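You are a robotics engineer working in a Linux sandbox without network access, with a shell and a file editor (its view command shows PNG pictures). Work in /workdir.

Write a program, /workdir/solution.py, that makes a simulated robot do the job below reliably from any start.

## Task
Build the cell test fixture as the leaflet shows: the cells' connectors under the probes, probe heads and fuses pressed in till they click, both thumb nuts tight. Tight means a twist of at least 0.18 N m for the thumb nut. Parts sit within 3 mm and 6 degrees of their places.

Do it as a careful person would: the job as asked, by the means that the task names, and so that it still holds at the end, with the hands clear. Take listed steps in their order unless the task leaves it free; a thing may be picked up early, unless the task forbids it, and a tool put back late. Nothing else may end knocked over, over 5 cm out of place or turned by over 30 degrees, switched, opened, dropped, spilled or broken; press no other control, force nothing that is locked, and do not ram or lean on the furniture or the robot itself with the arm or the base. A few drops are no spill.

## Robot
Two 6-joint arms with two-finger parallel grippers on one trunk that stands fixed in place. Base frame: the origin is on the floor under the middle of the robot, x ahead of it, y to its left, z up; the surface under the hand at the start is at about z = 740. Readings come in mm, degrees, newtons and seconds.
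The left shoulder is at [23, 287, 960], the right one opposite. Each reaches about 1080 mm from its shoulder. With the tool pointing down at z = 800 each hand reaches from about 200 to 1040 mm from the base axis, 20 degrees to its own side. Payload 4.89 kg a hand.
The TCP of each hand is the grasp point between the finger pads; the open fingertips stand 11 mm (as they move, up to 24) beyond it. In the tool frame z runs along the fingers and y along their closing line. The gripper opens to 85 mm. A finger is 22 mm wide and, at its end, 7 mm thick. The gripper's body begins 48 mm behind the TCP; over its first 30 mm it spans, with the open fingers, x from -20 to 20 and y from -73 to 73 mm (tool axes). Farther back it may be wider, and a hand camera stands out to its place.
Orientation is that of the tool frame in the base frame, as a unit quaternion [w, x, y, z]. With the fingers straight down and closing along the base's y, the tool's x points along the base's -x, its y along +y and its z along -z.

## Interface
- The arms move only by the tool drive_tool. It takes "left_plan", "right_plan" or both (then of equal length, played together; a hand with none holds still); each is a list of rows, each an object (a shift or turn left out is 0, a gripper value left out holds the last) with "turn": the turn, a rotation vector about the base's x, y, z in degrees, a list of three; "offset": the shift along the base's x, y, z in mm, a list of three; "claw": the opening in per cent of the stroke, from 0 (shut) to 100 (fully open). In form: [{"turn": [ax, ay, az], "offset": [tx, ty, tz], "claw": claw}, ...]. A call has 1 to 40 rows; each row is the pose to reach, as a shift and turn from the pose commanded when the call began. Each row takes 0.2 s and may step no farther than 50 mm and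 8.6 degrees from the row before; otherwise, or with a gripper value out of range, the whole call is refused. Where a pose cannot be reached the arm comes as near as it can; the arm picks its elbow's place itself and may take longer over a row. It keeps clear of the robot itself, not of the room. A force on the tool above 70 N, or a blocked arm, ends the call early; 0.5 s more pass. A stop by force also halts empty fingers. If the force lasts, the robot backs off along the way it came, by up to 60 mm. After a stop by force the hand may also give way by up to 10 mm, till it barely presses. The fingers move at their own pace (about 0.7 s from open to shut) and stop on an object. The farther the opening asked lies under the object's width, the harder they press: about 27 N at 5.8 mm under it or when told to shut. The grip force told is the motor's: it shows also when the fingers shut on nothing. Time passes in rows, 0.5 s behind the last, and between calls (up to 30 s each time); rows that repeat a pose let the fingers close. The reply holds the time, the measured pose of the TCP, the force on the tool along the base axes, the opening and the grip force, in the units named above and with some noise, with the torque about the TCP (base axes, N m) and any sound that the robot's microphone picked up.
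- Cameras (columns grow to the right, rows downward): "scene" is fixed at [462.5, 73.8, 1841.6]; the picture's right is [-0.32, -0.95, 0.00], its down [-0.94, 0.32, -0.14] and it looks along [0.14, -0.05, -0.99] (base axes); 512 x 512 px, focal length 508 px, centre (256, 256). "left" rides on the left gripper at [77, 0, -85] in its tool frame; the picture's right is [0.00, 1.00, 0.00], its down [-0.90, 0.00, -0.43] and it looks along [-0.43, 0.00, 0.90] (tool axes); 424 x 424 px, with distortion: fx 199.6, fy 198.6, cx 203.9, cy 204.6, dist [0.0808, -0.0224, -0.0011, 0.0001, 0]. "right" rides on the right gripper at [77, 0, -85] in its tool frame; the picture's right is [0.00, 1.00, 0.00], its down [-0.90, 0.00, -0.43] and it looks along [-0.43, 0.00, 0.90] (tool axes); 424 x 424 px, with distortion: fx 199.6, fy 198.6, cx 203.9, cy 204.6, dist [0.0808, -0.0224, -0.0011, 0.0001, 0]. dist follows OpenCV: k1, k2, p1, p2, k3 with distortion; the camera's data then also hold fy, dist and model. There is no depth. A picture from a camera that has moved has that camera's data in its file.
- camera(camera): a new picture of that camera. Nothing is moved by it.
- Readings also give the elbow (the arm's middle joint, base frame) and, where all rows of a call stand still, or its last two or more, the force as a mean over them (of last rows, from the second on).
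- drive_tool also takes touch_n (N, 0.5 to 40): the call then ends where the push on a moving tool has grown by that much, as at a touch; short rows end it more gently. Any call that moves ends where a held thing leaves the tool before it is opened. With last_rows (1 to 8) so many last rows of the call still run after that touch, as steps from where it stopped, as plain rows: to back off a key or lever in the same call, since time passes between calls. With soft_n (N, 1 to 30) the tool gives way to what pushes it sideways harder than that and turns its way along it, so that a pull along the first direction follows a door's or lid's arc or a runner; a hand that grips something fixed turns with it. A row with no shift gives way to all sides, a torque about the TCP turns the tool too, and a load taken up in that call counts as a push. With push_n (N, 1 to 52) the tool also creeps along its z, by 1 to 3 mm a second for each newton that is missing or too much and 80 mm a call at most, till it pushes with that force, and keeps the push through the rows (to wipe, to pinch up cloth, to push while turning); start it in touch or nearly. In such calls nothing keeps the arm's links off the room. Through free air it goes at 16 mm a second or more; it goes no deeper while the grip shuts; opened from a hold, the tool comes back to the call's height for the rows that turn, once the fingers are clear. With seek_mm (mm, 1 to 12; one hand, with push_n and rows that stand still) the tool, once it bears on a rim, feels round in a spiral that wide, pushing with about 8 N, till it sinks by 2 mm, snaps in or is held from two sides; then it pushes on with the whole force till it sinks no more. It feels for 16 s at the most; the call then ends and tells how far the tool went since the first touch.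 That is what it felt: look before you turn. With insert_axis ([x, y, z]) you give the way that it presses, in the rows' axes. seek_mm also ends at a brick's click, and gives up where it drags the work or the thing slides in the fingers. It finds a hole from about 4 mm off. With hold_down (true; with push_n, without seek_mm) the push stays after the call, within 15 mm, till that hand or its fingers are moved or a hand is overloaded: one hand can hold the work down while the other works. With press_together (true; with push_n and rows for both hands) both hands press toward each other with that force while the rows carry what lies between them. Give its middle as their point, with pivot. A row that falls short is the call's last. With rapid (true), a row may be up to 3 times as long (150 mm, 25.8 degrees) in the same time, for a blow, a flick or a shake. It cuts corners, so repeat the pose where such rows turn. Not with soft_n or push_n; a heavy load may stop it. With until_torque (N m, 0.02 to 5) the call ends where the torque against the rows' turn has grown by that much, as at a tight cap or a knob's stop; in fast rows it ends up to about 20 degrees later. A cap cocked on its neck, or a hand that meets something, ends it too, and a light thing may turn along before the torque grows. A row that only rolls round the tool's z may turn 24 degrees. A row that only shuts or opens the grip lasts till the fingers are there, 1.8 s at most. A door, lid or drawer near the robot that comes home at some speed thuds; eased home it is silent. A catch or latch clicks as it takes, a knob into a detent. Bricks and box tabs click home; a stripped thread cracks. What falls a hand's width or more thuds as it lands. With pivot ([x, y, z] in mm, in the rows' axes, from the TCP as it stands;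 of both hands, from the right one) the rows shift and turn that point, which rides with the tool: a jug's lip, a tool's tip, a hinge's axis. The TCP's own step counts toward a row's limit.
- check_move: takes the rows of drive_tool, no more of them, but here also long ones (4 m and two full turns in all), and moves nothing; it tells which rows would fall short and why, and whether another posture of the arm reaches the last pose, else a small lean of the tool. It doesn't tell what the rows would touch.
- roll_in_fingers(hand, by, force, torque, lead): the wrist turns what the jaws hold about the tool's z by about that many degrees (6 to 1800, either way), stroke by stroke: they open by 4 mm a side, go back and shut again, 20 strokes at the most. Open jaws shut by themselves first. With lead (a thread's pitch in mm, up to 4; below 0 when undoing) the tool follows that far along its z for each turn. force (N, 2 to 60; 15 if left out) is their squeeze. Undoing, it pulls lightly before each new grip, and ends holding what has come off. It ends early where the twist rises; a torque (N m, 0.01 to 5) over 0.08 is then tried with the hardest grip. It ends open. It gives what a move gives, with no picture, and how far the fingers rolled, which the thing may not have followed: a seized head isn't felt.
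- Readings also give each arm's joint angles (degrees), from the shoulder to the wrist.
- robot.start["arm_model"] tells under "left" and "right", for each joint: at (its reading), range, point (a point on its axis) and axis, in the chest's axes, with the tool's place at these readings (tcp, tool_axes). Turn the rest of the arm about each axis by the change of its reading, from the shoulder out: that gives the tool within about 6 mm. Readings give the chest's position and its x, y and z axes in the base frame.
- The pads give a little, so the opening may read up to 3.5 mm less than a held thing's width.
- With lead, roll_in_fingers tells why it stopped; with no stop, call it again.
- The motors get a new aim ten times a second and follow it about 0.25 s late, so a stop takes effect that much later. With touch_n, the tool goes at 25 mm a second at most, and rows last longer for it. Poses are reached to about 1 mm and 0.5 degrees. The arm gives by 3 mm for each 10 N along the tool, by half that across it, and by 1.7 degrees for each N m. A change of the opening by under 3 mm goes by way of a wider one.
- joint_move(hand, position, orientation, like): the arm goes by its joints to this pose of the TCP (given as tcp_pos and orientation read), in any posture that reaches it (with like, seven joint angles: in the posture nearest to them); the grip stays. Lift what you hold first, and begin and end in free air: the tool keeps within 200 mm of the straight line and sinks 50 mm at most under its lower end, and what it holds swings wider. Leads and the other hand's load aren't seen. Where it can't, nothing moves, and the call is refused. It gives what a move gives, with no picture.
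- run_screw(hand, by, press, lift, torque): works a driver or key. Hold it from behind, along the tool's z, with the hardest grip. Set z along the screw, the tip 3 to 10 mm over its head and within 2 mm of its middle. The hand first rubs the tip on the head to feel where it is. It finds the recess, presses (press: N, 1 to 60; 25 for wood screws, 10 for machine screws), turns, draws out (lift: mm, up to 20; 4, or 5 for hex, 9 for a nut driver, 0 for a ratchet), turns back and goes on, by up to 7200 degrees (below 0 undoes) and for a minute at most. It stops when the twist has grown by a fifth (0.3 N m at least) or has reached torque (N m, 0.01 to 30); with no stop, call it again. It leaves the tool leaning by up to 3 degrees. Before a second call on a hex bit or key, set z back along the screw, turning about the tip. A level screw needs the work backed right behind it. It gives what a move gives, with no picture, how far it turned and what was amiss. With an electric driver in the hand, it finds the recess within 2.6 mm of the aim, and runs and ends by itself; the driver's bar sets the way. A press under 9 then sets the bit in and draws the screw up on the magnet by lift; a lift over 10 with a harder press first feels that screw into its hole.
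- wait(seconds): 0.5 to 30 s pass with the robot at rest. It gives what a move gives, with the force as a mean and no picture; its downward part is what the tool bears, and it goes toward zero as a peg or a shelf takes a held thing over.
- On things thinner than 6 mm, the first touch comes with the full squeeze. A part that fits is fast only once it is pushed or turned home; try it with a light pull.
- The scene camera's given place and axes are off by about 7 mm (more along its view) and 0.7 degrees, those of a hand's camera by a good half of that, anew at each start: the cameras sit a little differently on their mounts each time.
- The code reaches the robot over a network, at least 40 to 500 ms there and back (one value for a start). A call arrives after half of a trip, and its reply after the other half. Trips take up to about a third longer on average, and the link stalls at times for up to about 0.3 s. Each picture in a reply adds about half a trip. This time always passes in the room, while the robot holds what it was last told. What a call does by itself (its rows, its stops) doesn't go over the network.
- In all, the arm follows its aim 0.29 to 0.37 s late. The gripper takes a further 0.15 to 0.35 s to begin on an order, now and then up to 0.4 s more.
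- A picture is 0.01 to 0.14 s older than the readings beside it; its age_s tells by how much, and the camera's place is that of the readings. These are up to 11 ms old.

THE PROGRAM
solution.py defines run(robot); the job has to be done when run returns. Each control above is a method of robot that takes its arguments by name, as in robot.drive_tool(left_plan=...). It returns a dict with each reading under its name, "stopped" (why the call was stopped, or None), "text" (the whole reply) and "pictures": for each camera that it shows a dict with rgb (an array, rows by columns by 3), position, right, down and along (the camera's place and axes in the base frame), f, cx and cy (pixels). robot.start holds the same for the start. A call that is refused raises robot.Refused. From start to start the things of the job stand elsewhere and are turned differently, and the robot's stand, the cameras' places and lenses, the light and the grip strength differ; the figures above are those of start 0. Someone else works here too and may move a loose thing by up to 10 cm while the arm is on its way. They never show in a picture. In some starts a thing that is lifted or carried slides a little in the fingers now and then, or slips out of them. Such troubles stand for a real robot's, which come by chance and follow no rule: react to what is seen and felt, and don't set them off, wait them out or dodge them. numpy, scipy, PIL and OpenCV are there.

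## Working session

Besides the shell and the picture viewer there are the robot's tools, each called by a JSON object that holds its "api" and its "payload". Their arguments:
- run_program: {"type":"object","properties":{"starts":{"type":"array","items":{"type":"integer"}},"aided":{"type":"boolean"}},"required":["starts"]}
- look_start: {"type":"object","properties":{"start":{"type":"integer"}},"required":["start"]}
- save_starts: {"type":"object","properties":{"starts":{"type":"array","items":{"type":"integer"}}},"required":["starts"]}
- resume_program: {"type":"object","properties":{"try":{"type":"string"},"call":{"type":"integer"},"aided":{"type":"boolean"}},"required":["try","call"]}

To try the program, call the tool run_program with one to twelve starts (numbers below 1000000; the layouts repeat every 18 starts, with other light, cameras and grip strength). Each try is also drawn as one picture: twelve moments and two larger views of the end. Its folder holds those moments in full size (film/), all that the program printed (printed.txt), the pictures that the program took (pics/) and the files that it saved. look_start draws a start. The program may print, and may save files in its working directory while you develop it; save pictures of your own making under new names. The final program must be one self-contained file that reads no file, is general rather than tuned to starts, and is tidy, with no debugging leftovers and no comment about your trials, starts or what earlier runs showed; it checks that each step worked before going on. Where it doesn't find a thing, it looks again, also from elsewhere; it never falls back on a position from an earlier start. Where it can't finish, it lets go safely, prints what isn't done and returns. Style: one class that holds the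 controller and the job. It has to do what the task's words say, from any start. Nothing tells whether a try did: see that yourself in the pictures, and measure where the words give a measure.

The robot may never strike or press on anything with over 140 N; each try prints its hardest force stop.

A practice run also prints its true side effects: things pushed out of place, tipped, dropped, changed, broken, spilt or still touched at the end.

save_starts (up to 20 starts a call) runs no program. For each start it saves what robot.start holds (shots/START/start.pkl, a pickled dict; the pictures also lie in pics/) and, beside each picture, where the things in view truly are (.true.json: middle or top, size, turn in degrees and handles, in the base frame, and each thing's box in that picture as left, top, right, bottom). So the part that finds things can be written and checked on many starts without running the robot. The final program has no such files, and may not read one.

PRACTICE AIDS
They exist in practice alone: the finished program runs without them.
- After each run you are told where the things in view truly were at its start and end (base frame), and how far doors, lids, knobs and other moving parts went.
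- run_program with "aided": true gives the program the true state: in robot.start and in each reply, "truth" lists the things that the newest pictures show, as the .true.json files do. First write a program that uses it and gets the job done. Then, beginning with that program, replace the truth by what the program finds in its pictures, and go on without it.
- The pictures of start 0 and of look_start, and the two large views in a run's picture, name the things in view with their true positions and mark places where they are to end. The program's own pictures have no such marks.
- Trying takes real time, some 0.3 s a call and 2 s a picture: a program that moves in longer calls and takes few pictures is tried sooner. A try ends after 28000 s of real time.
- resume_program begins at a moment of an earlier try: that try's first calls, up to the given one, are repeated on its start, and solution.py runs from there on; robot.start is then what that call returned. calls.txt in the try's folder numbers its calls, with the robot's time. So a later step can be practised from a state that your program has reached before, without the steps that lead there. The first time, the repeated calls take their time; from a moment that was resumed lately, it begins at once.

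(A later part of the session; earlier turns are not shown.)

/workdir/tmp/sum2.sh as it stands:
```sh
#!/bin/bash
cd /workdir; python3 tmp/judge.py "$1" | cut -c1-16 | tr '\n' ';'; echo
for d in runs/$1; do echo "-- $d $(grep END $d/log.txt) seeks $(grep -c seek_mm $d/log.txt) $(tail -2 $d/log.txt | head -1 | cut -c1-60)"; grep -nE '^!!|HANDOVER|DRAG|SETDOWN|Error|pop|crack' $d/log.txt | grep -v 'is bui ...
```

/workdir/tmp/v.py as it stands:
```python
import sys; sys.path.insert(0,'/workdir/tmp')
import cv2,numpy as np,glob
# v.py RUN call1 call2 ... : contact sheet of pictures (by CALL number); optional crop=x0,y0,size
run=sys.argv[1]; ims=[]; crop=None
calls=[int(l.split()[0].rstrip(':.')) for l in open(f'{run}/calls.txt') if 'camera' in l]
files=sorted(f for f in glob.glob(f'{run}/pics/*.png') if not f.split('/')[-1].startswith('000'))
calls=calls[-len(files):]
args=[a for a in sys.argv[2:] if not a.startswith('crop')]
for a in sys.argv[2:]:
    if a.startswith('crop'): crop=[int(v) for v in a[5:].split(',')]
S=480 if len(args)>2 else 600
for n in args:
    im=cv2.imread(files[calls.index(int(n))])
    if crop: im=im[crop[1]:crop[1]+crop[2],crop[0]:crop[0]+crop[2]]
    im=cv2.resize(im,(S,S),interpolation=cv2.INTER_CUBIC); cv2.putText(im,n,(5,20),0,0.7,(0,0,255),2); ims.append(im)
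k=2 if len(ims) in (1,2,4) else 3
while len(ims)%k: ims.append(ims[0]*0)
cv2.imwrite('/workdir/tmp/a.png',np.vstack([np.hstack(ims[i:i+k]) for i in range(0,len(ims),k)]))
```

{"api": "run_program", "payload": {"starts": [72,73,74,75,76,77,78,79,80,81,82,83], "aided": true}}

```text
start 72: the program ran to its end; ended at 1361 s after 549 calls; force stops 0; side effects: none; picture: runs/025_start72/film.png
truly, at the start (base frame, mm): fixture base middle [605.0, 306.0, 776.0], turned -16.0 degrees; long cell nest middle [676.0, 465.0, 747.0], turned 88.0 degrees; long reference cell middle [827.0, 406.0, 756.0], turned -11.0 degrees; short cell nest middle [558.0, 132.0, 747.0], turned 98.0 degrees; short reference cell middle [811.0, 321.0, 756.0], turned -11.0 degrees; probe bar middle [764.0, 113.0, 749.0], turned 30.0 degrees; spacer sleeve middle [541.0, -158.0, 753.0], turned 35.0 degrees; clamp bush middle [841.0, -232.0, 745.0], turned -94.0 degrees; spacer sleeve middle [540.0, 13.0, 753.0], turned -10.0 degrees; clamp bush middle [791.0, -321.0, 745.0], turned -72.0 degrees; thumb nut middle [562.0, -232.0, 750.0], turned -87.0 degrees; probe head middle [520.0, -30.0, 759.0], turned 38.0 degrees; thumb nut middle [834.0, -180.0, 750.0], turned 47.0 degrees; probe head middle [739.0, -8.0, 759.0], turned 48.0 degrees; red fuse plug middle [698.0, -175.0, 755.0], turned 177.0 degrees; yellow fuse plug middle [681.0, -314.0, 755.0], turned 150.0 degrees
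truly, at the end (base frame, mm): fixture base middle [605.0, 306.0, 776.0], turned -15.0 degrees; long cell nest middle [565.0, 327.0, 765.0], turned 165.0 degrees; long reference cell middle [564.0, 327.0, 769.0], turned 74.0 degrees; short cell nest middle [634.0, 324.0, 765.0], turned 165.0 degrees; short reference cell middle [633.0, 323.0, 769.0], turned 75.0 degrees; probe bar middle [617.0, 347.0, 793.0], turned -16.0 degrees; spacer sleeve middle [704.0, 322.0, 771.0], turned 100.0 degrees; clamp bush middle [530.0, 371.0, 799.0], turned 12.0 degrees; spacer sleeve middle [530.0, 371.0, 771.0], turned 80.0 degrees; clamp bush middle [704.0, 323.0, 799.0], turned -25.0 degrees; thumb nut middle [703.0, 323.0, 814.0], turned -43.0 degrees; probe head middle [650.0, 338.0, 791.0], turned 165.0 degrees; thumb nut middle [530.0, 371.0, 814.0], turned 128.0 degrees; probe head middle [584.0, 356.0, 791.0], turned -16.0 degrees; red fuse plug middle [632.0, 252.0, 776.0], turned 164.0 degrees; yellow fuse plug middle [673.0, 241.0, 776.0], turned 164.0 degrees
The fixture is built.

start 73: the program ran to its end; ended at 1286 s after 504 calls; force stops 0; side effects: none; picture: runs/025_start73/film.png
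truly, at the start (base frame, mm): fixture base middle [651.0, 126.0, 776.0], turned 80.0 degrees; long cell nest middle [1048.0, 385.0, 747.0], turned 22.0 degrees; long reference cell middle [884.0, 433.0, 756.0], turned 4.0 degrees; short cell nest middle [625.0, 347.0, 747.0], turned -76.0 degrees; short reference cell middle [890.0, 347.0, 756.0], turned 4.0 degrees; probe bar middle [884.0, 100.0, 749.0], turned -86.0 degrees; spacer sleeve middle [895.0, -66.0, 753.0], turned -75.0 degrees; clamp bush middle [620.0, -244.0, 745.0], turned -21.0 degrees; spacer sleeve middle [736.0, -43.0, 753.0], turned 119.0 degrees; clamp bush middle [841.0, -204.0, 745.0], turned 124.0 degrees; thumb nut middle [967.0, -299.0, 750.0], turned 77.0 degrees; probe head middle [845.0, -100.0, 759.0], turned -71.0 degrees; thumb nut middle [659.0, -338.0, 750.0], turned 22.0 degrees; probe head middle [789.0, 49.0, 759.0], turned -121.0 degrees; red fuse plug middle [971.0, -171.0, 755.0], turned 55.0 degrees; yellow fuse plug middle [677.0, -228.0, 755.0], turned 61.0 degrees
truly, at the end (base frame, mm): fixture base middle [651.0, 126.0, 776.0], turned 79.0 degrees; long cell nest middle [633.0, 83.0, 765.0], turned -101.0 degrees; long reference cell middle [633.0, 83.0, 769.0], turned 169.0 degrees; short cell nest middle [631.0, 152.0, 765.0], turned -101.0 degrees; short reference cell middle [631.0, 153.0, 769.0], turned 169.0 degrees; probe bar middle [609.0, 134.0, 793.0], turned -100.0 degrees; spacer sleeve middle [625.0, 222.0, 771.0], turned -62.0 degrees; probe head middle [615.0, 167.0, 791.0], turned 80.0 degrees; probe head middle [603.0, 100.0, 791.0], turned -100.0 degrees
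The fixture is built.

start 74: the program ran to its end; ended at 1642 s after 624 calls; force stops 0; side effects: none; picture: runs/025_start74/film.png
truly, at the start (base frame, mm): fixture base middle [715.0, 227.0, 776.0], turned 86.0 degrees; long cell nest middle [726.0, 478.0, 747.0], turned -154.0 degrees; long reference cell middle [870.0, 460.0, 756.0], turned 3.0 degrees; short cell nest middle [993.0, 551.0, 747.0], turned 58.0 degrees; short reference cell middle [875.0, 374.0, 756.0], turned 3.0 degrees; probe bar middle [873.0, 138.0, 749.0], turned -104.0 degrees; spacer sleeve middle [557.0, 183.0, 753.0], turned -109.0 degrees; clamp bush middle [497.0, 54.0, 745.0], turned -144.0 degrees; spacer sleeve middle [600.0, 171.0, 753.0], turned -74.0 degrees; clamp bush middle [884.0, -133.0, 745.0], turned 111.0 degrees; thumb nut middle [836.0, -83.0, 750.0], turned 6.0 degrees; probe head middle [764.0, -142.0, 759.0], turned -67.0 degrees; thumb nut middle [704.0, -270.0, 750.0], turned -59.0 degrees; probe head middle [856.0, -31.0, 759.0], turned 52.0 degrees; red fuse plug middle [660.0, 37.0, 755.0], turned -76.0 degrees; yellow fuse plug middle [612.0, 58.0, 755.0], turned 100.0 degrees
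truly, at the end (base frame, mm): fixture base middle [714.0, 227.0, 776.0], turned 86.0 degrees; long cell nest middle [702.0, 183.0, 765.0], turned -93.0 degrees; long reference cell middle [701.0, 183.0, 769.0], turned 177.0 degrees; short cell nest middle [691.0, 251.0, 765.0], turned 87.0 degrees; short reference cell middle [690.0, 251.0, 769.0], turned 177.0 degrees; probe bar middle [672.0, 230.0, 793.0], turned 86.0 degrees; clamp bush middle [677.0, 319.0, 799.0], turned -117.0 degrees; spacer sleeve middle [677.0, 320.0, 771.0], turned -70.0 degrees; thumb nut middle [678.0, 320.0, 814.0], turned 64.0 degrees; probe head middle [675.0, 264.0, 791.0], turned -94.0 degrees; thumb nut middle [666.0, 140.0, 814.0], turned -32.0 degrees; probe head middle [670.0, 196.0, 791.0], turned 86.0 degrees; red fuse plug middle [761.0, 264.0, 776.0], turned 87.0 degrees; yellow fuse plug middle [764.0, 306.0, 776.0], turned -94.0 degrees
The fixture is built.

start 75: the program ran to its end; ended at 1193 s after 471 calls; force stops 0; side effects: none; picture: runs/025_start75/film.png
truly, at the start (base frame, mm): fixture base middle [653.0, 140.0, 776.0], turned -90.0 degrees; long cell nest middle [595.0, 436.0, 747.0], turned -167.0 degrees; long reference cell middle [768.0, 454.0, 756.0], turned -10.0 degrees; short cell nest middle [471.0, 149.0, 747.0], turned -21.0 degrees; short reference cell middle [753.0, 369.0, 756.0], turned -10.0 degrees; probe bar middle [765.0, 134.0, 749.0], turned -85.0 degrees; spacer sleeve middle [765.0, -163.0, 753.0], turned 71.0 degrees; clamp bush middle [687.0, -50.0, 745.0], turned 170.0 degrees; spacer sleeve middle [722.0, -8.0, 753.0], turned -170.0 degrees; clamp bush middle [918.0, -86.0, 745.0], turned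 -15.0 degrees; thumb nut middle [738.0, -229.0, 750.0], turned -29.0 degrees; probe head middle [477.0, 44.0, 759.0], turned 11.0 degrees; thumb nut middle [455.0, -166.0, 750.0], turned 160.0 degrees; probe head middle [719.0, -112.0, 759.0], turned -43.0 degrees; red fuse plug middle [645.0, -39.0, 755.0], turned 57.0 degrees; yellow fuse plug middle [580.0, -283.0, 755.0], turned -143.0 degrees
truly, at the end (base frame, mm): fixture base middle [653.0, 140.0, 776.0], turned -90.0 degrees; long cell nest middle [662.0, 184.0, 765.0], turned 90.0 degrees; long reference cell middle [662.0, 185.0, 769.0], turned 0.0 degrees; short cell nest middle [678.0, 117.0, 765.0], turned -90.0 degrees; short reference cell middle [677.0, 117.0, 769.0], turned 0.0 degrees; probe bar middle [695.0, 139.0, 793.0], turned -90.0 degrees; spacer sleeve middle [696.0, 50.0, 771.0], turned 132.0 degrees; clamp bush middle [695.0, 229.0, 799.0], turned -158.0 degrees; spacer sleeve middle [695.0, 229.0, 771.0], turned -172.0 degrees; clamp bush middle [696.0, 50.0, 799.0], turned -43.0 degrees; thumb nut middle [695.0, 230.0, 814.0], turned 29.0 degrees; probe head middle [695.0, 105.0, 791.0], turned -90.0 degrees; thumb nut middle [695.0, 50.0, 814.0], turned -164.0 degrees; probe head middle [695.0, 173.0, 791.0], turned -91.0 degrees; red fuse plug middle [608.0, 100.0, 776.0], turned 90.0 degrees; yellow fuse plug middle [608.0, 58.0, 776.0], turned -89.0 degrees
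The fixture is built.

start 76: the program ran to its end; ended at 1347 s after 462 calls; force stops 0; side effects: none; picture: runs/025_start76/film.png
truly, at the start (base frame, mm): fixture base middle [703.0, 140.0, 776.0], turned -90.0 degrees; long cell nest middle [625.0, 314.0, 747.0], turned 72.0 degrees; long reference cell middle [763.0, 480.0, 756.0], turned 1.0 degrees; short cell nest middle [644.0, 456.0, 747.0], turned 113.0 degrees; short reference cell middle [765.0, 394.0, 756.0], turned 1.0 degrees; probe bar middle [822.0, 74.0, 749.0], turned -89.0 degrees; spacer sleeve middle [603.0, 21.0, 753.0], turned -148.0 degrees; clamp bush middle [797.0, -275.0, 745.0], turned 64.0 degrees; spacer sleeve middle [544.0, -61.0, 753.0], turned 119.0 degrees; clamp bush middle [715.0, -190.0, 745.0], turned 164.0 degrees; thumb nut middle [712.0, -56.0, 750.0], turned 74.0 degrees; probe head middle [696.0, -136.0, 759.0], turned -23.0 degrees; thumb nut middle [742.0, -317.0, 750.0], turned 133.0 degrees; probe head middle [582.0, -288.0, 759.0], turned -63.0 degrees; red fuse plug middle [894.0, -117.0, 755.0], turned 73.0 degrees; yellow fuse plug middle [819.0, -251.0, 755.0], turned 115.0 degrees
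truly, at the end (base frame, mm): fixture base middle [703.0, 140.0, 776.0], turned -90.0 degrees; long cell nest middle [712.0, 185.0, 765.0], turned 90.0 degrees; long reference cell middle [712.0, 185.0, 769.0], turned 0.0 degrees; short cell nest middle [727.0, 117.0, 765.0], turned 90.0 degrees; short reference cell middle [727.0, 118.0, 769.0], turned 0.0 degrees; probe bar middle [746.0, 140.0, 793.0], turned -90.0 degrees; spacer sleeve middle [745.0, 50.0, 771.0], turned 171.0 degrees; clamp bush middle [745.0, 50.0, 799.0], turned 55.0 degrees; spacer sleeve middle [745.0, 230.0, 771.0], turned 98.0 degrees; clamp bush middle [745.0, 230.0, 799.0], turned 159.0 degrees; thumb nut middle [745.0, 50.0, 814.0], turned 51.0 degrees; probe head middle [746.0, 106.0, 791.0], turned -90.0 degrees; thumb nut middle [745.0, 230.0, 814.0], turned -157.0 degrees; probe head middle [745.0, 174.0, 791.0], turned -90.0 degrees; red fuse plug middle [658.0, 100.0, 776.0], turned 90.0 degrees; yellow fuse plug middle [658.0, 58.0, 776.0], turned -90.0 degrees
The fixture is built.

start 77: the program ran to its end; ended at 1698 s after 600 calls; force stops 0; side effects: none; picture: runs/025_start77/film.png
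truly, at the start (base frame, mm): fixture base middle [782.0, 204.0, 776.0], turned 78.0 degrees; long cell nest middle [815.0, 564.0, 747.0], turned 86.0 degrees; long reference cell middle [946.0, 459.0, 756.0], turned -1.0 degrees; short cell nest middle [782.0, 391.0, 747.0], turned 22.0 degrees; short reference cell middle [944.0, 373.0, 756.0], turned -1.0 degrees; probe bar middle [954.0, 168.0, 749.0], turned -106.0 degrees; spacer sleeve middle [957.0, -110.0, 753.0], turned 1.0 degrees; clamp bush middle [678.0, 18.0, 745.0], turned -39.0 degrees; spacer sleeve middle [611.0, 176.0, 753.0], turned -92.0 degrees; clamp bush middle [860.0, -169.0, 745.0], turned 150.0 degrees; thumb nut middle [667.0, -172.0, 750.0], turned -135.0 degrees; probe head middle [638.0, 79.0, 759.0], turned 103.0 degrees; thumb nut middle [809.0, -44.0, 750.0], turned 70.0 degrees; probe head middle [888.0, 3.0, 759.0], turned -74.0 degrees; red fuse plug middle [811.0, 18.0, 755.0], turned -31.0 degrees; yellow fuse plug middle [731.0, -242.0, 755.0], turned -116.0 degrees
truly, at the end (base frame, mm): fixture base middle [782.0, 205.0, 776.0], turned 78.0 degrees; long cell nest middle [764.0, 163.0, 765.0], turned 78.0 degrees; long reference cell middle [763.0, 163.0, 769.0], turned 169.0 degrees; short cell nest middle [763.0, 232.0, 765.0], turned 79.0 degrees; short reference cell middle [763.0, 232.0, 769.0], turned 168.0 degrees; probe bar middle [741.0, 213.0, 793.0], turned -102.0 degrees; thumb nut middle [759.0, 301.0, 814.0], turned -107.0 degrees; probe head middle [734.0, 180.0, 791.0], turned -101.0 degrees; thumb nut middle [722.0, 125.0, 814.0], turned 67.0 degrees; probe head middle [748.0, 246.0, 791.0], turned 79.0 degrees; red fuse plug middle [834.0,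 234.0, 776.0], turned 78.0 degrees; yellow fuse plug middle [842.0, 276.0, 776.0], turned -101.0 degrees
The fixture is built.

start 78: the program ran to its end; ended at 1290 s after 487 calls; force stops 0; side effects: none; picture: runs/025_start78/film.png
truly, at the start (base frame, mm): fixture base middle [573.0, 33.0, 776.0], turned 92.0 degrees; long cell nest middle [567.0, 316.0, 747.0], turned -4.0 degrees; long reference cell middle [822.0, 298.0, 756.0], turned -3.0 degrees; short cell nest middle [612.0, 199.0, 747.0], turned 6.0 degrees; short reference cell middle [817.0, 212.0, 756.0], turned -3.0 degrees; probe bar middle [840.0, 12.0, 749.0], turned -90.0 degrees; spacer sleeve middle [651.0, -149.0, 753.0], turned 142.0 degrees; clamp bush middle [800.0, -340.0, 745.0], turned -166.0 degrees; spacer sleeve middle [776.0, -257.0, 753.0], turned 165.0 degrees; clamp bush middle [794.0, -155.0, 745.0], turned -139.0 degrees; thumb nut middle [764.0, -447.0, 750.0], turned 143.0 degrees; probe head middle [775.0, 56.0, 759.0], turned -129.0 degrees; thumb nut middle [754.0, -105.0, 750.0], turned 8.0 degrees; probe head middle [689.0, 29.0, 759.0], turned -25.0 degrees; red fuse plug middle [832.0, -392.0, 755.0], turned -166.0 degrees; yellow fuse plug middle [579.0, -135.0, 755.0], turned 10.0 degrees
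truly, at the end (base frame, mm): fixture base middle [572.0, 33.0, 776.0], turned 92.0 degrees; long cell nest middle [564.0, -12.0, 765.0], turned -88.0 degrees; long reference cell middle [563.0, -12.0, 769.0], turned -178.0 degrees; short cell nest middle [547.0, 55.0, 765.0], turned 92.0 degrees; short reference cell middle [547.0, 55.0, 769.0], turned -178.0 degrees; probe bar middle [530.0, 32.0, 793.0], turned -88.0 degrees; spacer sleeve middle [532.0, -58.0, 771.0], turned 144.0 degrees; thumb nut middle [527.0, 122.0, 814.0], turned -175.0 degrees; probe head middle [531.0, -2.0, 791.0], turned -88.0 degrees; thumb nut middle [532.0, -58.0, 814.0], turned 47.0 degrees; probe head middle [529.0, 66.0, 791.0], turned 92.0 degrees; red fuse plug middle [615.0, 75.0, 776.0], turned 91.0 degrees; yellow fuse plug middle [614.0, 117.0, 776.0], turned 92.0 degrees; parts holder middle [650.0, -285.0, 753.0], turned -90.0 degrees
The fixture is built.

start 79: the program ran to its end; ended at 2308 s after 698 calls; force stops 0; side effects: none; picture: runs/025_start79/film.png
truly, at the start (base frame, mm): fixture base middle [564.0, 70.0, 776.0], turned -178.0 degrees; long cell nest middle [631.0, 402.0, 747.0], turned -149.0 degrees; long reference cell middle [758.0, 349.0, 756.0], turned -3.0 degrees; short cell nest middle [469.0, 227.0, 747.0], turned -165.0 degrees; short reference cell middle [754.0, 264.0, 756.0], turned -3.0 degrees; probe bar middle [755.0, -53.0, 749.0], turned -97.0 degrees; spacer sleeve middle [757.0, 84.0, 753.0], turned -19.0 degrees; clamp bush middle [655.0, -178.0, 745.0], turned 115.0 degrees; spacer sleeve middle [681.0, -91.0, 753.0], turned 118.0 degrees; clamp bush middle [935.0, -298.0, 745.0], turned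 62.0 degrees; thumb nut middle [825.0, -287.0, 750.0], turned 15.0 degrees; probe head middle [791.0, -417.0, 759.0], turned -126.0 degrees; thumb nut middle [681.0, -38.0, 750.0], turned -160.0 degrees; probe head middle [748.0, -203.0, 759.0], turned -157.0 degrees; red fuse plug middle [700.0, 45.0, 755.0], turned -72.0 degrees; yellow fuse plug middle [737.0, -366.0, 755.0], turned 66.0 degrees
truly, at the end (base frame, mm): fixture base middle [563.0, 70.0, 776.0], turned -177.0 degrees; long cell nest middle [609.0, 62.0, 765.0], turned -177.0 degrees; long reference cell middle [609.0, 62.0, 769.0], turned -87.0 degrees; short cell nest middle [542.0, 44.0, 765.0], turned -177.0 degrees; short reference cell middle [541.0, 45.0, 769.0], turned -87.0 degrees; probe bar middle [566.0, 28.0, 793.0], turned 3.0 degrees; clamp bush middle [476.0, 24.0, 799.0], turned 147.0 degrees; thumb nut middle [475.0, 23.0, 814.0], turned 50.0 degrees; probe head middle [532.0, 26.0, 791.0], turned -177.0 degrees; thumb nut middle [655.0, 32.0, 814.0], turned 151.0 degrees; probe head middle [600.0, 29.0, 791.0], turned -177.0 degrees; red fuse plug middle [700.0, 45.0, 755.0], turned -72.0 degrees; yellow fuse plug middle [737.0, -366.0, 755.0], turned 66.0 degrees; parts holder middle [600.0, -235.0, 753.0], turned -90.0 degrees
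Not fitted: red fuse, yellow fuse.

start 80: the program ran to its end; ended at 1176 s after 420 calls; force stops 0; side effects: none; picture: runs/025_start80/film.png
truly, at the start (base frame, mm): fixture base middle [689.0, -43.0, 776.0], turned -175.0 degrees; long cell nest middle [628.0, 129.0, 747.0], turned 88.0 degrees; long reference cell middle [822.0, 320.0, 756.0], turned 10.0 degrees; short cell nest middle [654.0, 217.0, 747.0], turned -19.0 degrees; short reference cell middle [836.0, 235.0, 756.0], turned 10.0 degrees; probe bar middle [853.0, 14.0, 749.0], turned 80.0 degrees; spacer sleeve middle [675.0, -514.0, 753.0], turned -19.0 degrees; clamp bush middle [775.0, -171.0, 745.0], turned -32.0 degrees; spacer sleeve middle [561.0, -282.0, 753.0], turned 141.0 degrees; clamp bush middle [988.0, -277.0, 745.0], turned -124.0 degrees; thumb nut middle [479.0, -339.0, 750.0], turned -56.0 degrees; probe head middle [764.0, -376.0, 759.0], turned 111.0 degrees; thumb nut middle [788.0, -266.0, 750.0], turned 102.0 degrees; probe head middle [583.0, -228.0, 759.0], turned 18.0 degrees; red fuse plug middle [855.0, -348.0, 755.0], turned 118.0 degrees; yellow fuse plug middle [723.0, -198.0, 755.0], turned 93.0 degrees
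truly, at the end (base frame, mm): fixture base middle [689.0, -43.0, 776.0], turned -175.0 degrees; long cell nest middle [735.0, -49.0, 765.0], turned 5.0 degrees; long reference cell middle [735.0, -48.0, 769.0], turned -85.0 degrees; short cell nest middle [669.0, -70.0, 765.0], turned -175.0 degrees; short reference cell middle [670.0, -69.0, 769.0], turned -85.0 degrees; probe bar middle [693.0, -85.0, 793.0], turned 5.0 degrees; spacer sleeve middle [783.0, -77.0, 771.0], turned 30.0 degrees; clamp bush middle [603.0, -93.0, 799.0], turned -25.0 degrees; spacer sleeve middle [603.0, -93.0, 771.0], turned -139.0 degrees; clamp bush middle [783.0, -78.0, 799.0], turned -179.0 degrees; thumb nut middle [783.0, -77.0, 814.0], turned -46.0 degrees; probe head middle [659.0, -88.0, 791.0], turned -175.0 degrees; thumb nut middle [603.0, -93.0, 814.0], turned 115.0 degrees; probe head middle [727.0, -82.0, 791.0], turned 4.0 degrees; yellow fuse plug middle [604.0, -6.0, 776.0], turned 5.0 degrees; parts holder middle [650.0, -285.0, 753.0], turned -90.0 degrees
The fixture is built.

start 81: the program ran to its end; ended at 1116 s after 435 calls; force stops 0; side effects: none; picture: runs/025_start81/film.png
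truly, at the start (base frame, mm): fixture base middle [628.0, 246.0, 776.0], turned -168.0 degrees; long cell nest middle [899.0, 547.0, 747.0], turned -93.0 degrees; long reference cell middle [864.0, 433.0, 756.0], turned -1.0 degrees; short cell nest middle [568.0, 394.0, 747.0], turned -77.0 degrees; short reference cell middle [863.0, 347.0, 756.0], turned -1.0 degrees; probe bar middle [866.0, 180.0, 749.0], turned -115.0 degrees; spacer sleeve middle [710.0, 50.0, 753.0], turned -129.0 degrees; clamp bush middle [552.0, -20.0, 745.0], turned -91.0 degrees; spacer sleeve middle [811.0, -108.0, 753.0], turned 139.0 degrees; clamp bush middle [916.0, 34.0, 745.0], turned 67.0 degrees; thumb nut middle [759.0, 109.0, 750.0], turned 29.0 degrees; probe head middle [755.0, -247.0, 759.0], turned 87.0 degrees; thumb nut middle [826.0, -159.0, 750.0], turned 61.0 degrees; probe head middle [745.0, -306.0, 759.0], turned 21.0 degrees; red fuse plug middle [899.0, -51.0, 755.0], turned -126.0 degrees; yellow fuse plug middle [751.0, -50.0, 755.0], turned 0.0 degrees
truly, at the end (base frame, mm): fixture base middle [629.0, 246.0, 776.0], turned -168.0 degrees; long cell nest middle [675.0, 246.0, 765.0], turned -168.0 degrees; long reference cell middle [676.0, 247.0, 769.0], turned -78.0 degrees; short cell nest middle [612.0, 218.0, 765.0], turned -168.0 degrees; short reference cell middle [612.0, 219.0, 769.0], turned -78.0 degrees; probe bar middle [638.0, 205.0, 793.0], turned -168.0 degrees; clamp bush middle [726.0, 223.0, 799.0], turned 79.0 degrees; thumb nut middle [726.0, 223.0, 814.0], turned 15.0 degrees; probe head middle [671.0, 212.0, 791.0], turned 12.0 degrees; thumb nut middle [549.0, 186.0, 814.0], turned 109.0 degrees; probe head middle [605.0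, 198.0, 791.0], turned 12.0 degrees; red fuse plug middle [581.0, 282.0, 776.0], turned -168.0 degrees; yellow fuse plug middle [540.0, 273.0, 776.0], turned 12.0 degrees
The fixture is built.

start 82: the program ran to its end; ended at 1155 s after 456 calls; force stops 0; side effects: none; picture: runs/025_start82/film.png
truly, at the start (base frame, mm): fixture base middle [803.0, 140.0, 776.0], turned -90.0 degrees; long cell nest middle [738.0, 325.0, 747.0], turned -148.0 degrees; long reference cell middle [943.0, 426.0, 756.0], turned -9.0 degrees; short cell nest middle [620.0, 79.0, 747.0], turned 104.0 degrees; short reference cell middle [929.0, 341.0, 756.0], turned -9.0 degrees; probe bar middle [943.0, 107.0, 749.0], turned 113.0 degrees; spacer sleeve middle [647.0, 167.0, 753.0], turned -1.0 degrees; clamp bush middle [821.0, -173.0, 745.0], turned -50.0 degrees; spacer sleeve middle [838.0, -50.0, 753.0], turned 94.0 degrees; clamp bush middle [819.0, -103.0, 745.0], turned -69.0 degrees; thumb nut middle [582.0, -57.0, 750.0], turned 62.0 degrees; probe head middle [926.0, -190.0, 759.0], turned -12.0 degrees; thumb nut middle [674.0, -33.0, 750.0], turned -49.0 degrees; probe head middle [835.0, -246.0, 759.0], turned -101.0 degrees; red fuse plug middle [667.0, -227.0, 755.0], turned -84.0 degrees; yellow fuse plug middle [794.0, -296.0, 755.0], turned 111.0 degrees
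truly, at the end (base frame, mm): fixture base middle [803.0, 140.0, 776.0], turned -90.0 degrees; long cell nest middle [812.0, 185.0, 765.0], turned -90.0 degrees; long reference cell middle [812.0, 185.0, 769.0], turned 0.0 degrees; short cell nest middle [827.0, 118.0, 765.0], turned 90.0 degrees; short reference cell middle [826.0, 118.0, 769.0], turned 0.0 degrees; probe bar middle [846.0, 140.0, 793.0], turned 90.0 degrees; spacer sleeve middle [845.0, 230.0, 771.0], turned -62.0 degrees; spacer sleeve middle [845.0, 50.0, 771.0], turned 93.0 degrees; clamp bush middle [845.0, 50.0, 799.0], turned -98.0 degrees; thumb nut middle [845.0, 230.0, 814.0], turned 97.0 degrees; probe head middle [846.0, 106.0, 791.0], turned 91.0 degrees; thumb nut middle [846.0, 50.0, 814.0], turned -43.0 degrees; probe head middle [846.0, 174.0, 791.0], turned -90.0 degrees; red fuse plug middle [758.0, 100.0, 776.0], turned -90.0 degrees; yellow fuse plug middle [758.0, 58.0, 776.0], turned -89.0 degrees
The fixture is built.

start 83: the program ran to its end; ended at 1074 s after 420 calls; force stops 0; side effects: none; picture: runs/025_start83/film.png
truly, at the start (base frame, mm): fixture base middle [652.0, 40.0, 776.0], turned -90.0 degrees; long cell nest middle [585.0, 452.0, 747.0], turned -131.0 degrees; long reference cell middle [725.0, 382.0, 756.0], turned 9.0 degrees; short cell nest middle [503.0, 189.0, 747.0], turned 23.0 degrees; short reference cell middle [738.0, 297.0, 756.0], turned 9.0 degrees; probe bar middle [800.0, 34.0, 749.0], turned -107.0 degrees; spacer sleeve middle [672.0, -361.0, 753.0], turned 140.0 degrees; clamp bush middle [791.0, -214.0, 745.0], turned -104.0 degrees; spacer sleeve middle [843.0, -307.0, 753.0], turned 63.0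 degrees; clamp bush middle [799.0, -172.0, 745.0], turned -173.0 degrees; thumb nut middle [500.0, -46.0, 750.0], turned 75.0 degrees; probe head middle [467.0, 94.0, 759.0], turned 144.0 degrees; thumb nut middle [491.0, -206.0, 750.0], turned 94.0 degrees; probe head middle [596.0, -386.0, 759.0], turned -79.0 degrees; red fuse plug middle [540.0, -341.0, 755.0], turned 96.0 degrees; yellow fuse plug middle [670.0, -219.0, 755.0], turned 52.0 degrees
truly, at the end (base frame, mm): fixture base middle [653.0, 40.0, 776.0], turned -90.0 degrees; long cell nest middle [662.0, 85.0, 765.0], turned -90.0 degrees; long reference cell middle [662.0, 85.0, 769.0], turned 0.0 degrees; short cell nest middle [677.0, 17.0, 765.0], turned 90.0 degrees; short reference cell middle [677.0, 17.0, 769.0], turned 0.0 degrees; probe bar middle [695.0, 40.0, 793.0], turned -90.0 degrees; clamp bush middle [695.0, -50.0, 799.0], turned -128.0 degrees; spacer sleeve middle [696.0, -50.0, 771.0], turned 96.0 degrees; clamp bush middle [695.0, 130.0, 799.0], turned -142.0 degrees; thumb nut middle [695.0, 130.0, 814.0], turned 81.0 degrees; probe head middle [695.0, 6.0, 791.0], turned -91.0 degrees; thumb nut middle [695.0, -50.0, 814.0], turned 130.0 degrees; probe head middle [696.0, 74.0, 791.0], turned 90.0 degrees; red fuse plug middle [608.0, 0.0, 776.0], turned 90.0 degrees; yellow fuse plug middle [608.0, -42.0, 776.0], turned 89.0 degrees; parts holder middle [600.0, -235.0, 753.0], turned -90.0 degrees
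The fixture is built.
```

```bash
cd /workdir; tmp/sum2.sh '025_*' 7; sed -n '/== red fuse/,$p' runs/025_start79/log.txt | grep -E '^!!|LOCATE|PLAN|DRAG|fit red|search red' | head -16 | cut -c1-160
```

```text
025_start72 ok  ;025_start73 ok  ;025_start74 ok  ;025_start75 ok  ;025_start76 ok  ;025_start77 ok  ;025_start78 ok  ;025_start79 BAD ;025_start80 ok  ;025_start81 ok  ;025_start82 ok  ;025_start83 ok  ;
-- runs/025_start72 END calls 548 cpu 197 seeks 1 !! The fixture is built.
118:!! short nest: it is not quite where it was
163:!! long cell: it slipped out of the fingers
242:!! sleeve: it slipped out of the fingers
351:!! probe head: it slipped out of the fingers
532:!! thumb nut: it slipped out of the fingers
-- runs/025_start73 END calls 503 cpu 140 seeks 2 !! The fixture is built.
314:!! sleeve: it is not quite where it was
-- runs/025_start74 END calls 623 cpu 249 seeks 0 !! The fixture is built.
99:!! long nest: it has slid in the fingers
122:!! short nest: it is not quite where it was
225:!! short cell: it slipped out of the fingers
364:!! probe head: it slipped out of the fingers
474:!! probe head: it slipped out of the fingers
639:!! thumb nut: it slipped out of the fingers
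764:!! yellow fuse: it has slid in the fingers
-- runs/025_start75 END calls 470 cpu 138 seeks 0 !! The fixture is built.
201:!! short cell: it may not sit right
494:!! thumb nut: it is not quite where it was
-- runs/025_start76 END calls 461 cpu 134 seeks 0 !! The fixture is built.
533:!! yellow fuse: it slipped out of the fingers
-- runs/025_start77 END calls 599 cpu 189 seeks 0 !! The fixture is built.
280:!! sleeve: it is not where it was
311:!! sleeve: it is not where it was
641:!! yellow fuse: it is not where it was
-- runs/025_start78 END calls 486 cpu 134 seeks 4 !! The fixture is built.
89:!! long nest: it is not quite where it was
408:!! bush: it has slid in the fingers
507:!! red fuse: it slipped out of the fingers
-- runs/025_start79 END calls 697 cpu 641 seeks 0 !! Not fitted: red fuse, yellow fuse.
157:!! long cell: it may not sit right
466:!! red fuse: it is not where it was
484:!! red fuse: it is not where it was
502:!! red fuse: it is not where it was
521:!! red fuse: it is not where it was
539:!! red fuse: it is not where it was
557:!! red fuse: it is not where it was
-- runs/025_start80 END calls 419 cpu 120 seeks 0 !! The fixture is built.
121:!! short nest: it slipped out of the fingers
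-- runs/025_start81 END calls 434 cpu 108 seeks 1 !! The fixture is built.
-- runs/025_start82 END calls 455 cpu 115 seeks 1 !! The fixture is built.
-- runs/025_start83 END calls 419 cpu 108 seeks 1 !! The fixture is built.
  PLAN right (0, 26.2, 21.4, 0, 13.9) open 14 lean 0/0 from (697.5,46.2,740.0 y120.0 t0.0) 1s
    fit red fuse v364 (700.1,44.7,740.1 y109.9 t0.0) sup 1.00 d -1.4,-2.6,-0.1 rot -0.0,-0.0,10.1 err 0.1,-0.3,-0.2 yaw 1.9 tilt 0
    fit red fuse v366 (700.1,44.7,740.1 y109.9 t0.0) sup 0.00 d 0.0,0.0,0.0 rot 0.0,0.0,0.0 err 0.1,-0.3,-0.2 yaw 1.9 tilt 0
    search red fuse span 20 0.12 (699.6,30.2,740.1 y-128.6 t0.0)
    fit red fuse v366 (699.6,30.2,740.1 y-128.6 t0.0) sup 0.00 d 0.0,0.0,0.0 rot 0.0,0.0,0.0 err -0.4,-14.8,-0.2 yaw -56.6 tilt 0
    search red fuse span 130 0.19 (730.6,19.2,740.1 y-83.8 t0.0)
    fit red fuse v366 (735.2,22.8,740.1 y-82.9 t0.0) sup 0.13 d -5.6,1.9,-0.1 rot 0.0,-0.0,-0.9 err 35.2,-22.2,-0.2 yaw -10.9 tilt 0
!! red fuse: it is not where it was
    search red fuse span 170 0.85 (700.6,45.2,740.0 y108.7 t0.0)
  LOCATE True (700.0,44.9,740.1 y-72.3 t0.0) err 0.0,-0.1,-0.2 yaw -0.3 tilt 0
  PLAN right (0, 26.2, 21.4, 0, 13.9) open 14 lean 0/0 from (700.0,44.9,740.1 y107.7 t0.0) 0s
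    fit red fuse v377 (700.0,44.9,740.1 y107.7 t0.0) sup 0.00 d 0.0,0.0,0.0 rot 0.0,0.0,0.0 err 0.0,-0.1,-0.2 yaw -0.3 tilt 0
    search red fuse span 20 0.12 (698.5,27.4,740.1 y-130.8 t0.0)
    fit red fuse v377 (703.2,26.3,740.1 y-131.1 t0.0) sup 0.05 d -4.2,-2.5,-0.0 rot 0.0,-0.0,0.3 err 3.2,-18.7,-0.2 yaw -59.1 tilt 0
    search red fuse span 130 0.18 (711.5,85.4,740.1 y120.5 t0.0)
    fit red fuse v377 (715.8,84.0,740.1 y118.8 t0.0) sup 0.18 d -3.7,-2.6,-0.1 rot 0.0,-0.0,1.7 err 15.8,39.0,-0.2 yaw 10.8 tilt 0
```

```bash
cd /workdir && sed -n 452,466p runs/025_start79/log.txt | cut -c1-150; python3 tmp/v.py runs/025_start79 364 366 377; grep -n -B9 -A9 "not where it was" runs/025_start77/log.txt | grep -E "fit|search|LOCATE|PLAN|!!" | cut -c1-150
```

```text
  #359 r driv n2 claw42  -> 655.2,31.7,839.7 F -0.2,0.0,1.4 T 0.00,0.00,-0.02 w 35.7 0.1 
  #360 r driv n2 0.0,-0.1,23.9  -> 654.2,31.3,864.5 F 0.8,-0.4,-0.5 T 0.02,0.02,-0.03 w 35.7 0.1 
== red fuse at #360 t=1046.0 cpu 126
  PLAN right (0, 26.2, 21.4, 0, 13.9) open 14 lean 0/0 from (697.5,46.2,740.0 y120.0 t0.0) 1s
  #361 r driv n17 42.8,14.8,0.4  -> 697.3,47.1,864.4 F -0.5,-0.3,1.4 T 0.01,0.04,0.01 w 35.7 0.1 
  #362 r driv n2 0.1,-0.4,-39.3  -> 697.8,45.1,823.3 F 0.8,0.3,0.2 T 0.06,-0.01,0.00 w 35.7 0.0 
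  #363 r driv n2 claw47  -> 697.8,45.1,823.4 F -0.2,-0.2,0.1 T 0.00,0.02,-0.01 w 40.4 0.0 
    fit red fuse v364 (700.1,44.7,740.1 y109.9 t0.0) sup 1.00 d -1.4,-2.6,-0.1 rot -0.0,-0.0,10.1 err 0.1,-0.3,-0.2 yaw 1.9 tilt 0
  #365 r driv n3 2.4,-1.0,-23.0  -> 701.2,45.1,800.6 F 0.7,0.0,0.2 T 0.02,0.00,0.02 w 40.4 0.1 
    fit red fuse v366 (700.1,44.7,740.1 y109.9 t0.0) sup 0.00 d 0.0,0.0,0.0 rot 0.0,0.0,0.0 err 0.1,-0.3,-0.2 yaw 1.9 tilt 0
    search red fuse span 20 0.12 (699.6,30.2,740.1 y-128.6 t0.0)
    fit red fuse v366 (699.6,30.2,740.1 y-128.6 t0.0) sup 0.00 d 0.0,0.0,0.0 rot 0.0,0.0,0.0 err -0.4,-14.8,-0.2 yaw -56.6 tilt 0
    search red fuse span 130 0.19 (730.6,19.2,740.1 y-83.8 t0.0)
    fit red fuse v366 (735.2,22.8,740.1 y-82.9 t0.0) sup 0.13 d -5.6,1.9,-0.1 rot 0.0,-0.0,-0.9 err 35.2,-22.2,-0.2 yaw -10.9 tilt 0
!! red fuse: it is not where it was
275-    fit sleeve v222 (807.2,-48.3,740.2 y-0.0 t0.0) sup 0.29 d -0.7,-4.5,-0.1 rot -0.0,-0.0,-0.0 err -149.8,61.7,0.2 yaw 0.0 tilt 0
276-    search sleeve span 20 0.23 (809.0,-47.4,740.1 y0.0 t0.0)
277-    fit sleeve v222 (808.6,-47.7,740.1 y-0.0 t0.0) sup 0.30 d 0.4,-0.4,0.0 rot -0.0,-0.0,-0.0 err -148.4,62.3,0.1 yaw 0.0 tilt 0
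278-    search sleeve span 130 0.25 (848.0,-157.4,740.1 y0.0 t0.0)
279-    fit sleeve v222 (848.3,-157.6,740.1 y-0.0 t0.0) sup 0.49 d -0.3,-0.3,-0.0 rot 0.0,-0.0,0.0 err -108.7,-47.6,0.1 yaw 0.0 tilt 0
280:!! sleeve: it is not where it was
286-    search sleeve span 170 0.28 (941.0,-111.4,740.1 y0.0 t0.0)
288-  LOCATE False None 
302-    fit sleeve v242 (727.4,129.3,756.4 y78.7 t3.3) sup 0.45 d -2.6,-0.7,0.0 rot 0.0,-0.0,-0.0 err -31.4,-172.4,-1.6 yaw 0.0 tilt 0
303-    search sleeve span 20 0.12 (709.7,111.5,756.3 y78.7 t3.3)
304-    fit sleeve v242 (709.9,112.5,756.3 y78.7 t3.3) sup 0.22 d -1.1,0.0,0.0 rot -0.0,0.0,0.0 err -48.9,-189.2,-1.7 yaw 0.0 tilt 0
305-    search sleeve span 130 0.20 (652.7,75.5,756.3 y78.7 t3.3)
306-    fit sleeve v242 (648.7,76.0,756.3 y78.7 t3.3) sup 0.19 d 0.3,4.1,0.1 rot -0.0,0.0,0.0 err -110.2,-225.8,-1.7 yaw 0.0 tilt 0
308-    fit sleeve v244 (727.7,133.0,756.4 y78.7 t3.3) sup 0.55 d -3.7,0.4,0.2 rot 0.0,-0.0,-0.0 err -31.1,-168.7,-1.6 yaw 0.0 tilt 0
309-    search sleeve span 20 0.67 (710.9,115.8,756.4 y78.7 t3.3)
310-    fit sleeve v244 (707.4,113.0,756.5 y78.7 t3.3) sup 0.31 d 3.5,3.0,-0.1 rot -0.0,-0.0,-0.0 err -51.5,-188.7,-1.6 yaw 0.0 tilt 0
311:!! sleeve: it is not where it was
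319-    search sleeve span 170 0.24 (852.9,58.8,740.0 y0.0 t0.0)
636-    fit yellow fuse v519 (951.1,-112.6,740.1 y15.0 t0.0) sup 0.00 d 0.0,0.0,0.0 rot 0.0,0.0,0.0 err 220.1,129.4,-0.2 yaw -49.0 tilt 0
637-    search yellow fuse span 20 0.11 (970.6,-128.1,740.1 y-172.3 t0.0)
638-    fit yellow fuse v519 (967.2,-129.1,740.1 y-173.2 t0.0) sup 0.03 d 3.5,-0.1,-0.6 rot 0.1,0.0,0.8 err 236.2,112.9,-0.2 yaw -57.2 tilt 0
639-    search yellow fuse span 130 0.23 (982.6,-126.1,740.1 y-172.3 t0.0)
640-    fit yellow fuse v519 (979.3,-127.5,740.1 y-173.4 t0.0) sup 0.05 d 3.5,-0.5,-0.6 rot 0.2,0.0,1.0 err 248.3,114.5,-0.2 yaw -57.4 tilt 0
641:!! yellow fuse: it is not where it was
647-    search yellow fuse span 170 0.24 (1009.6,-228.1,740.0 y140.7 t0.0)
649-  LOCATE False None 
```

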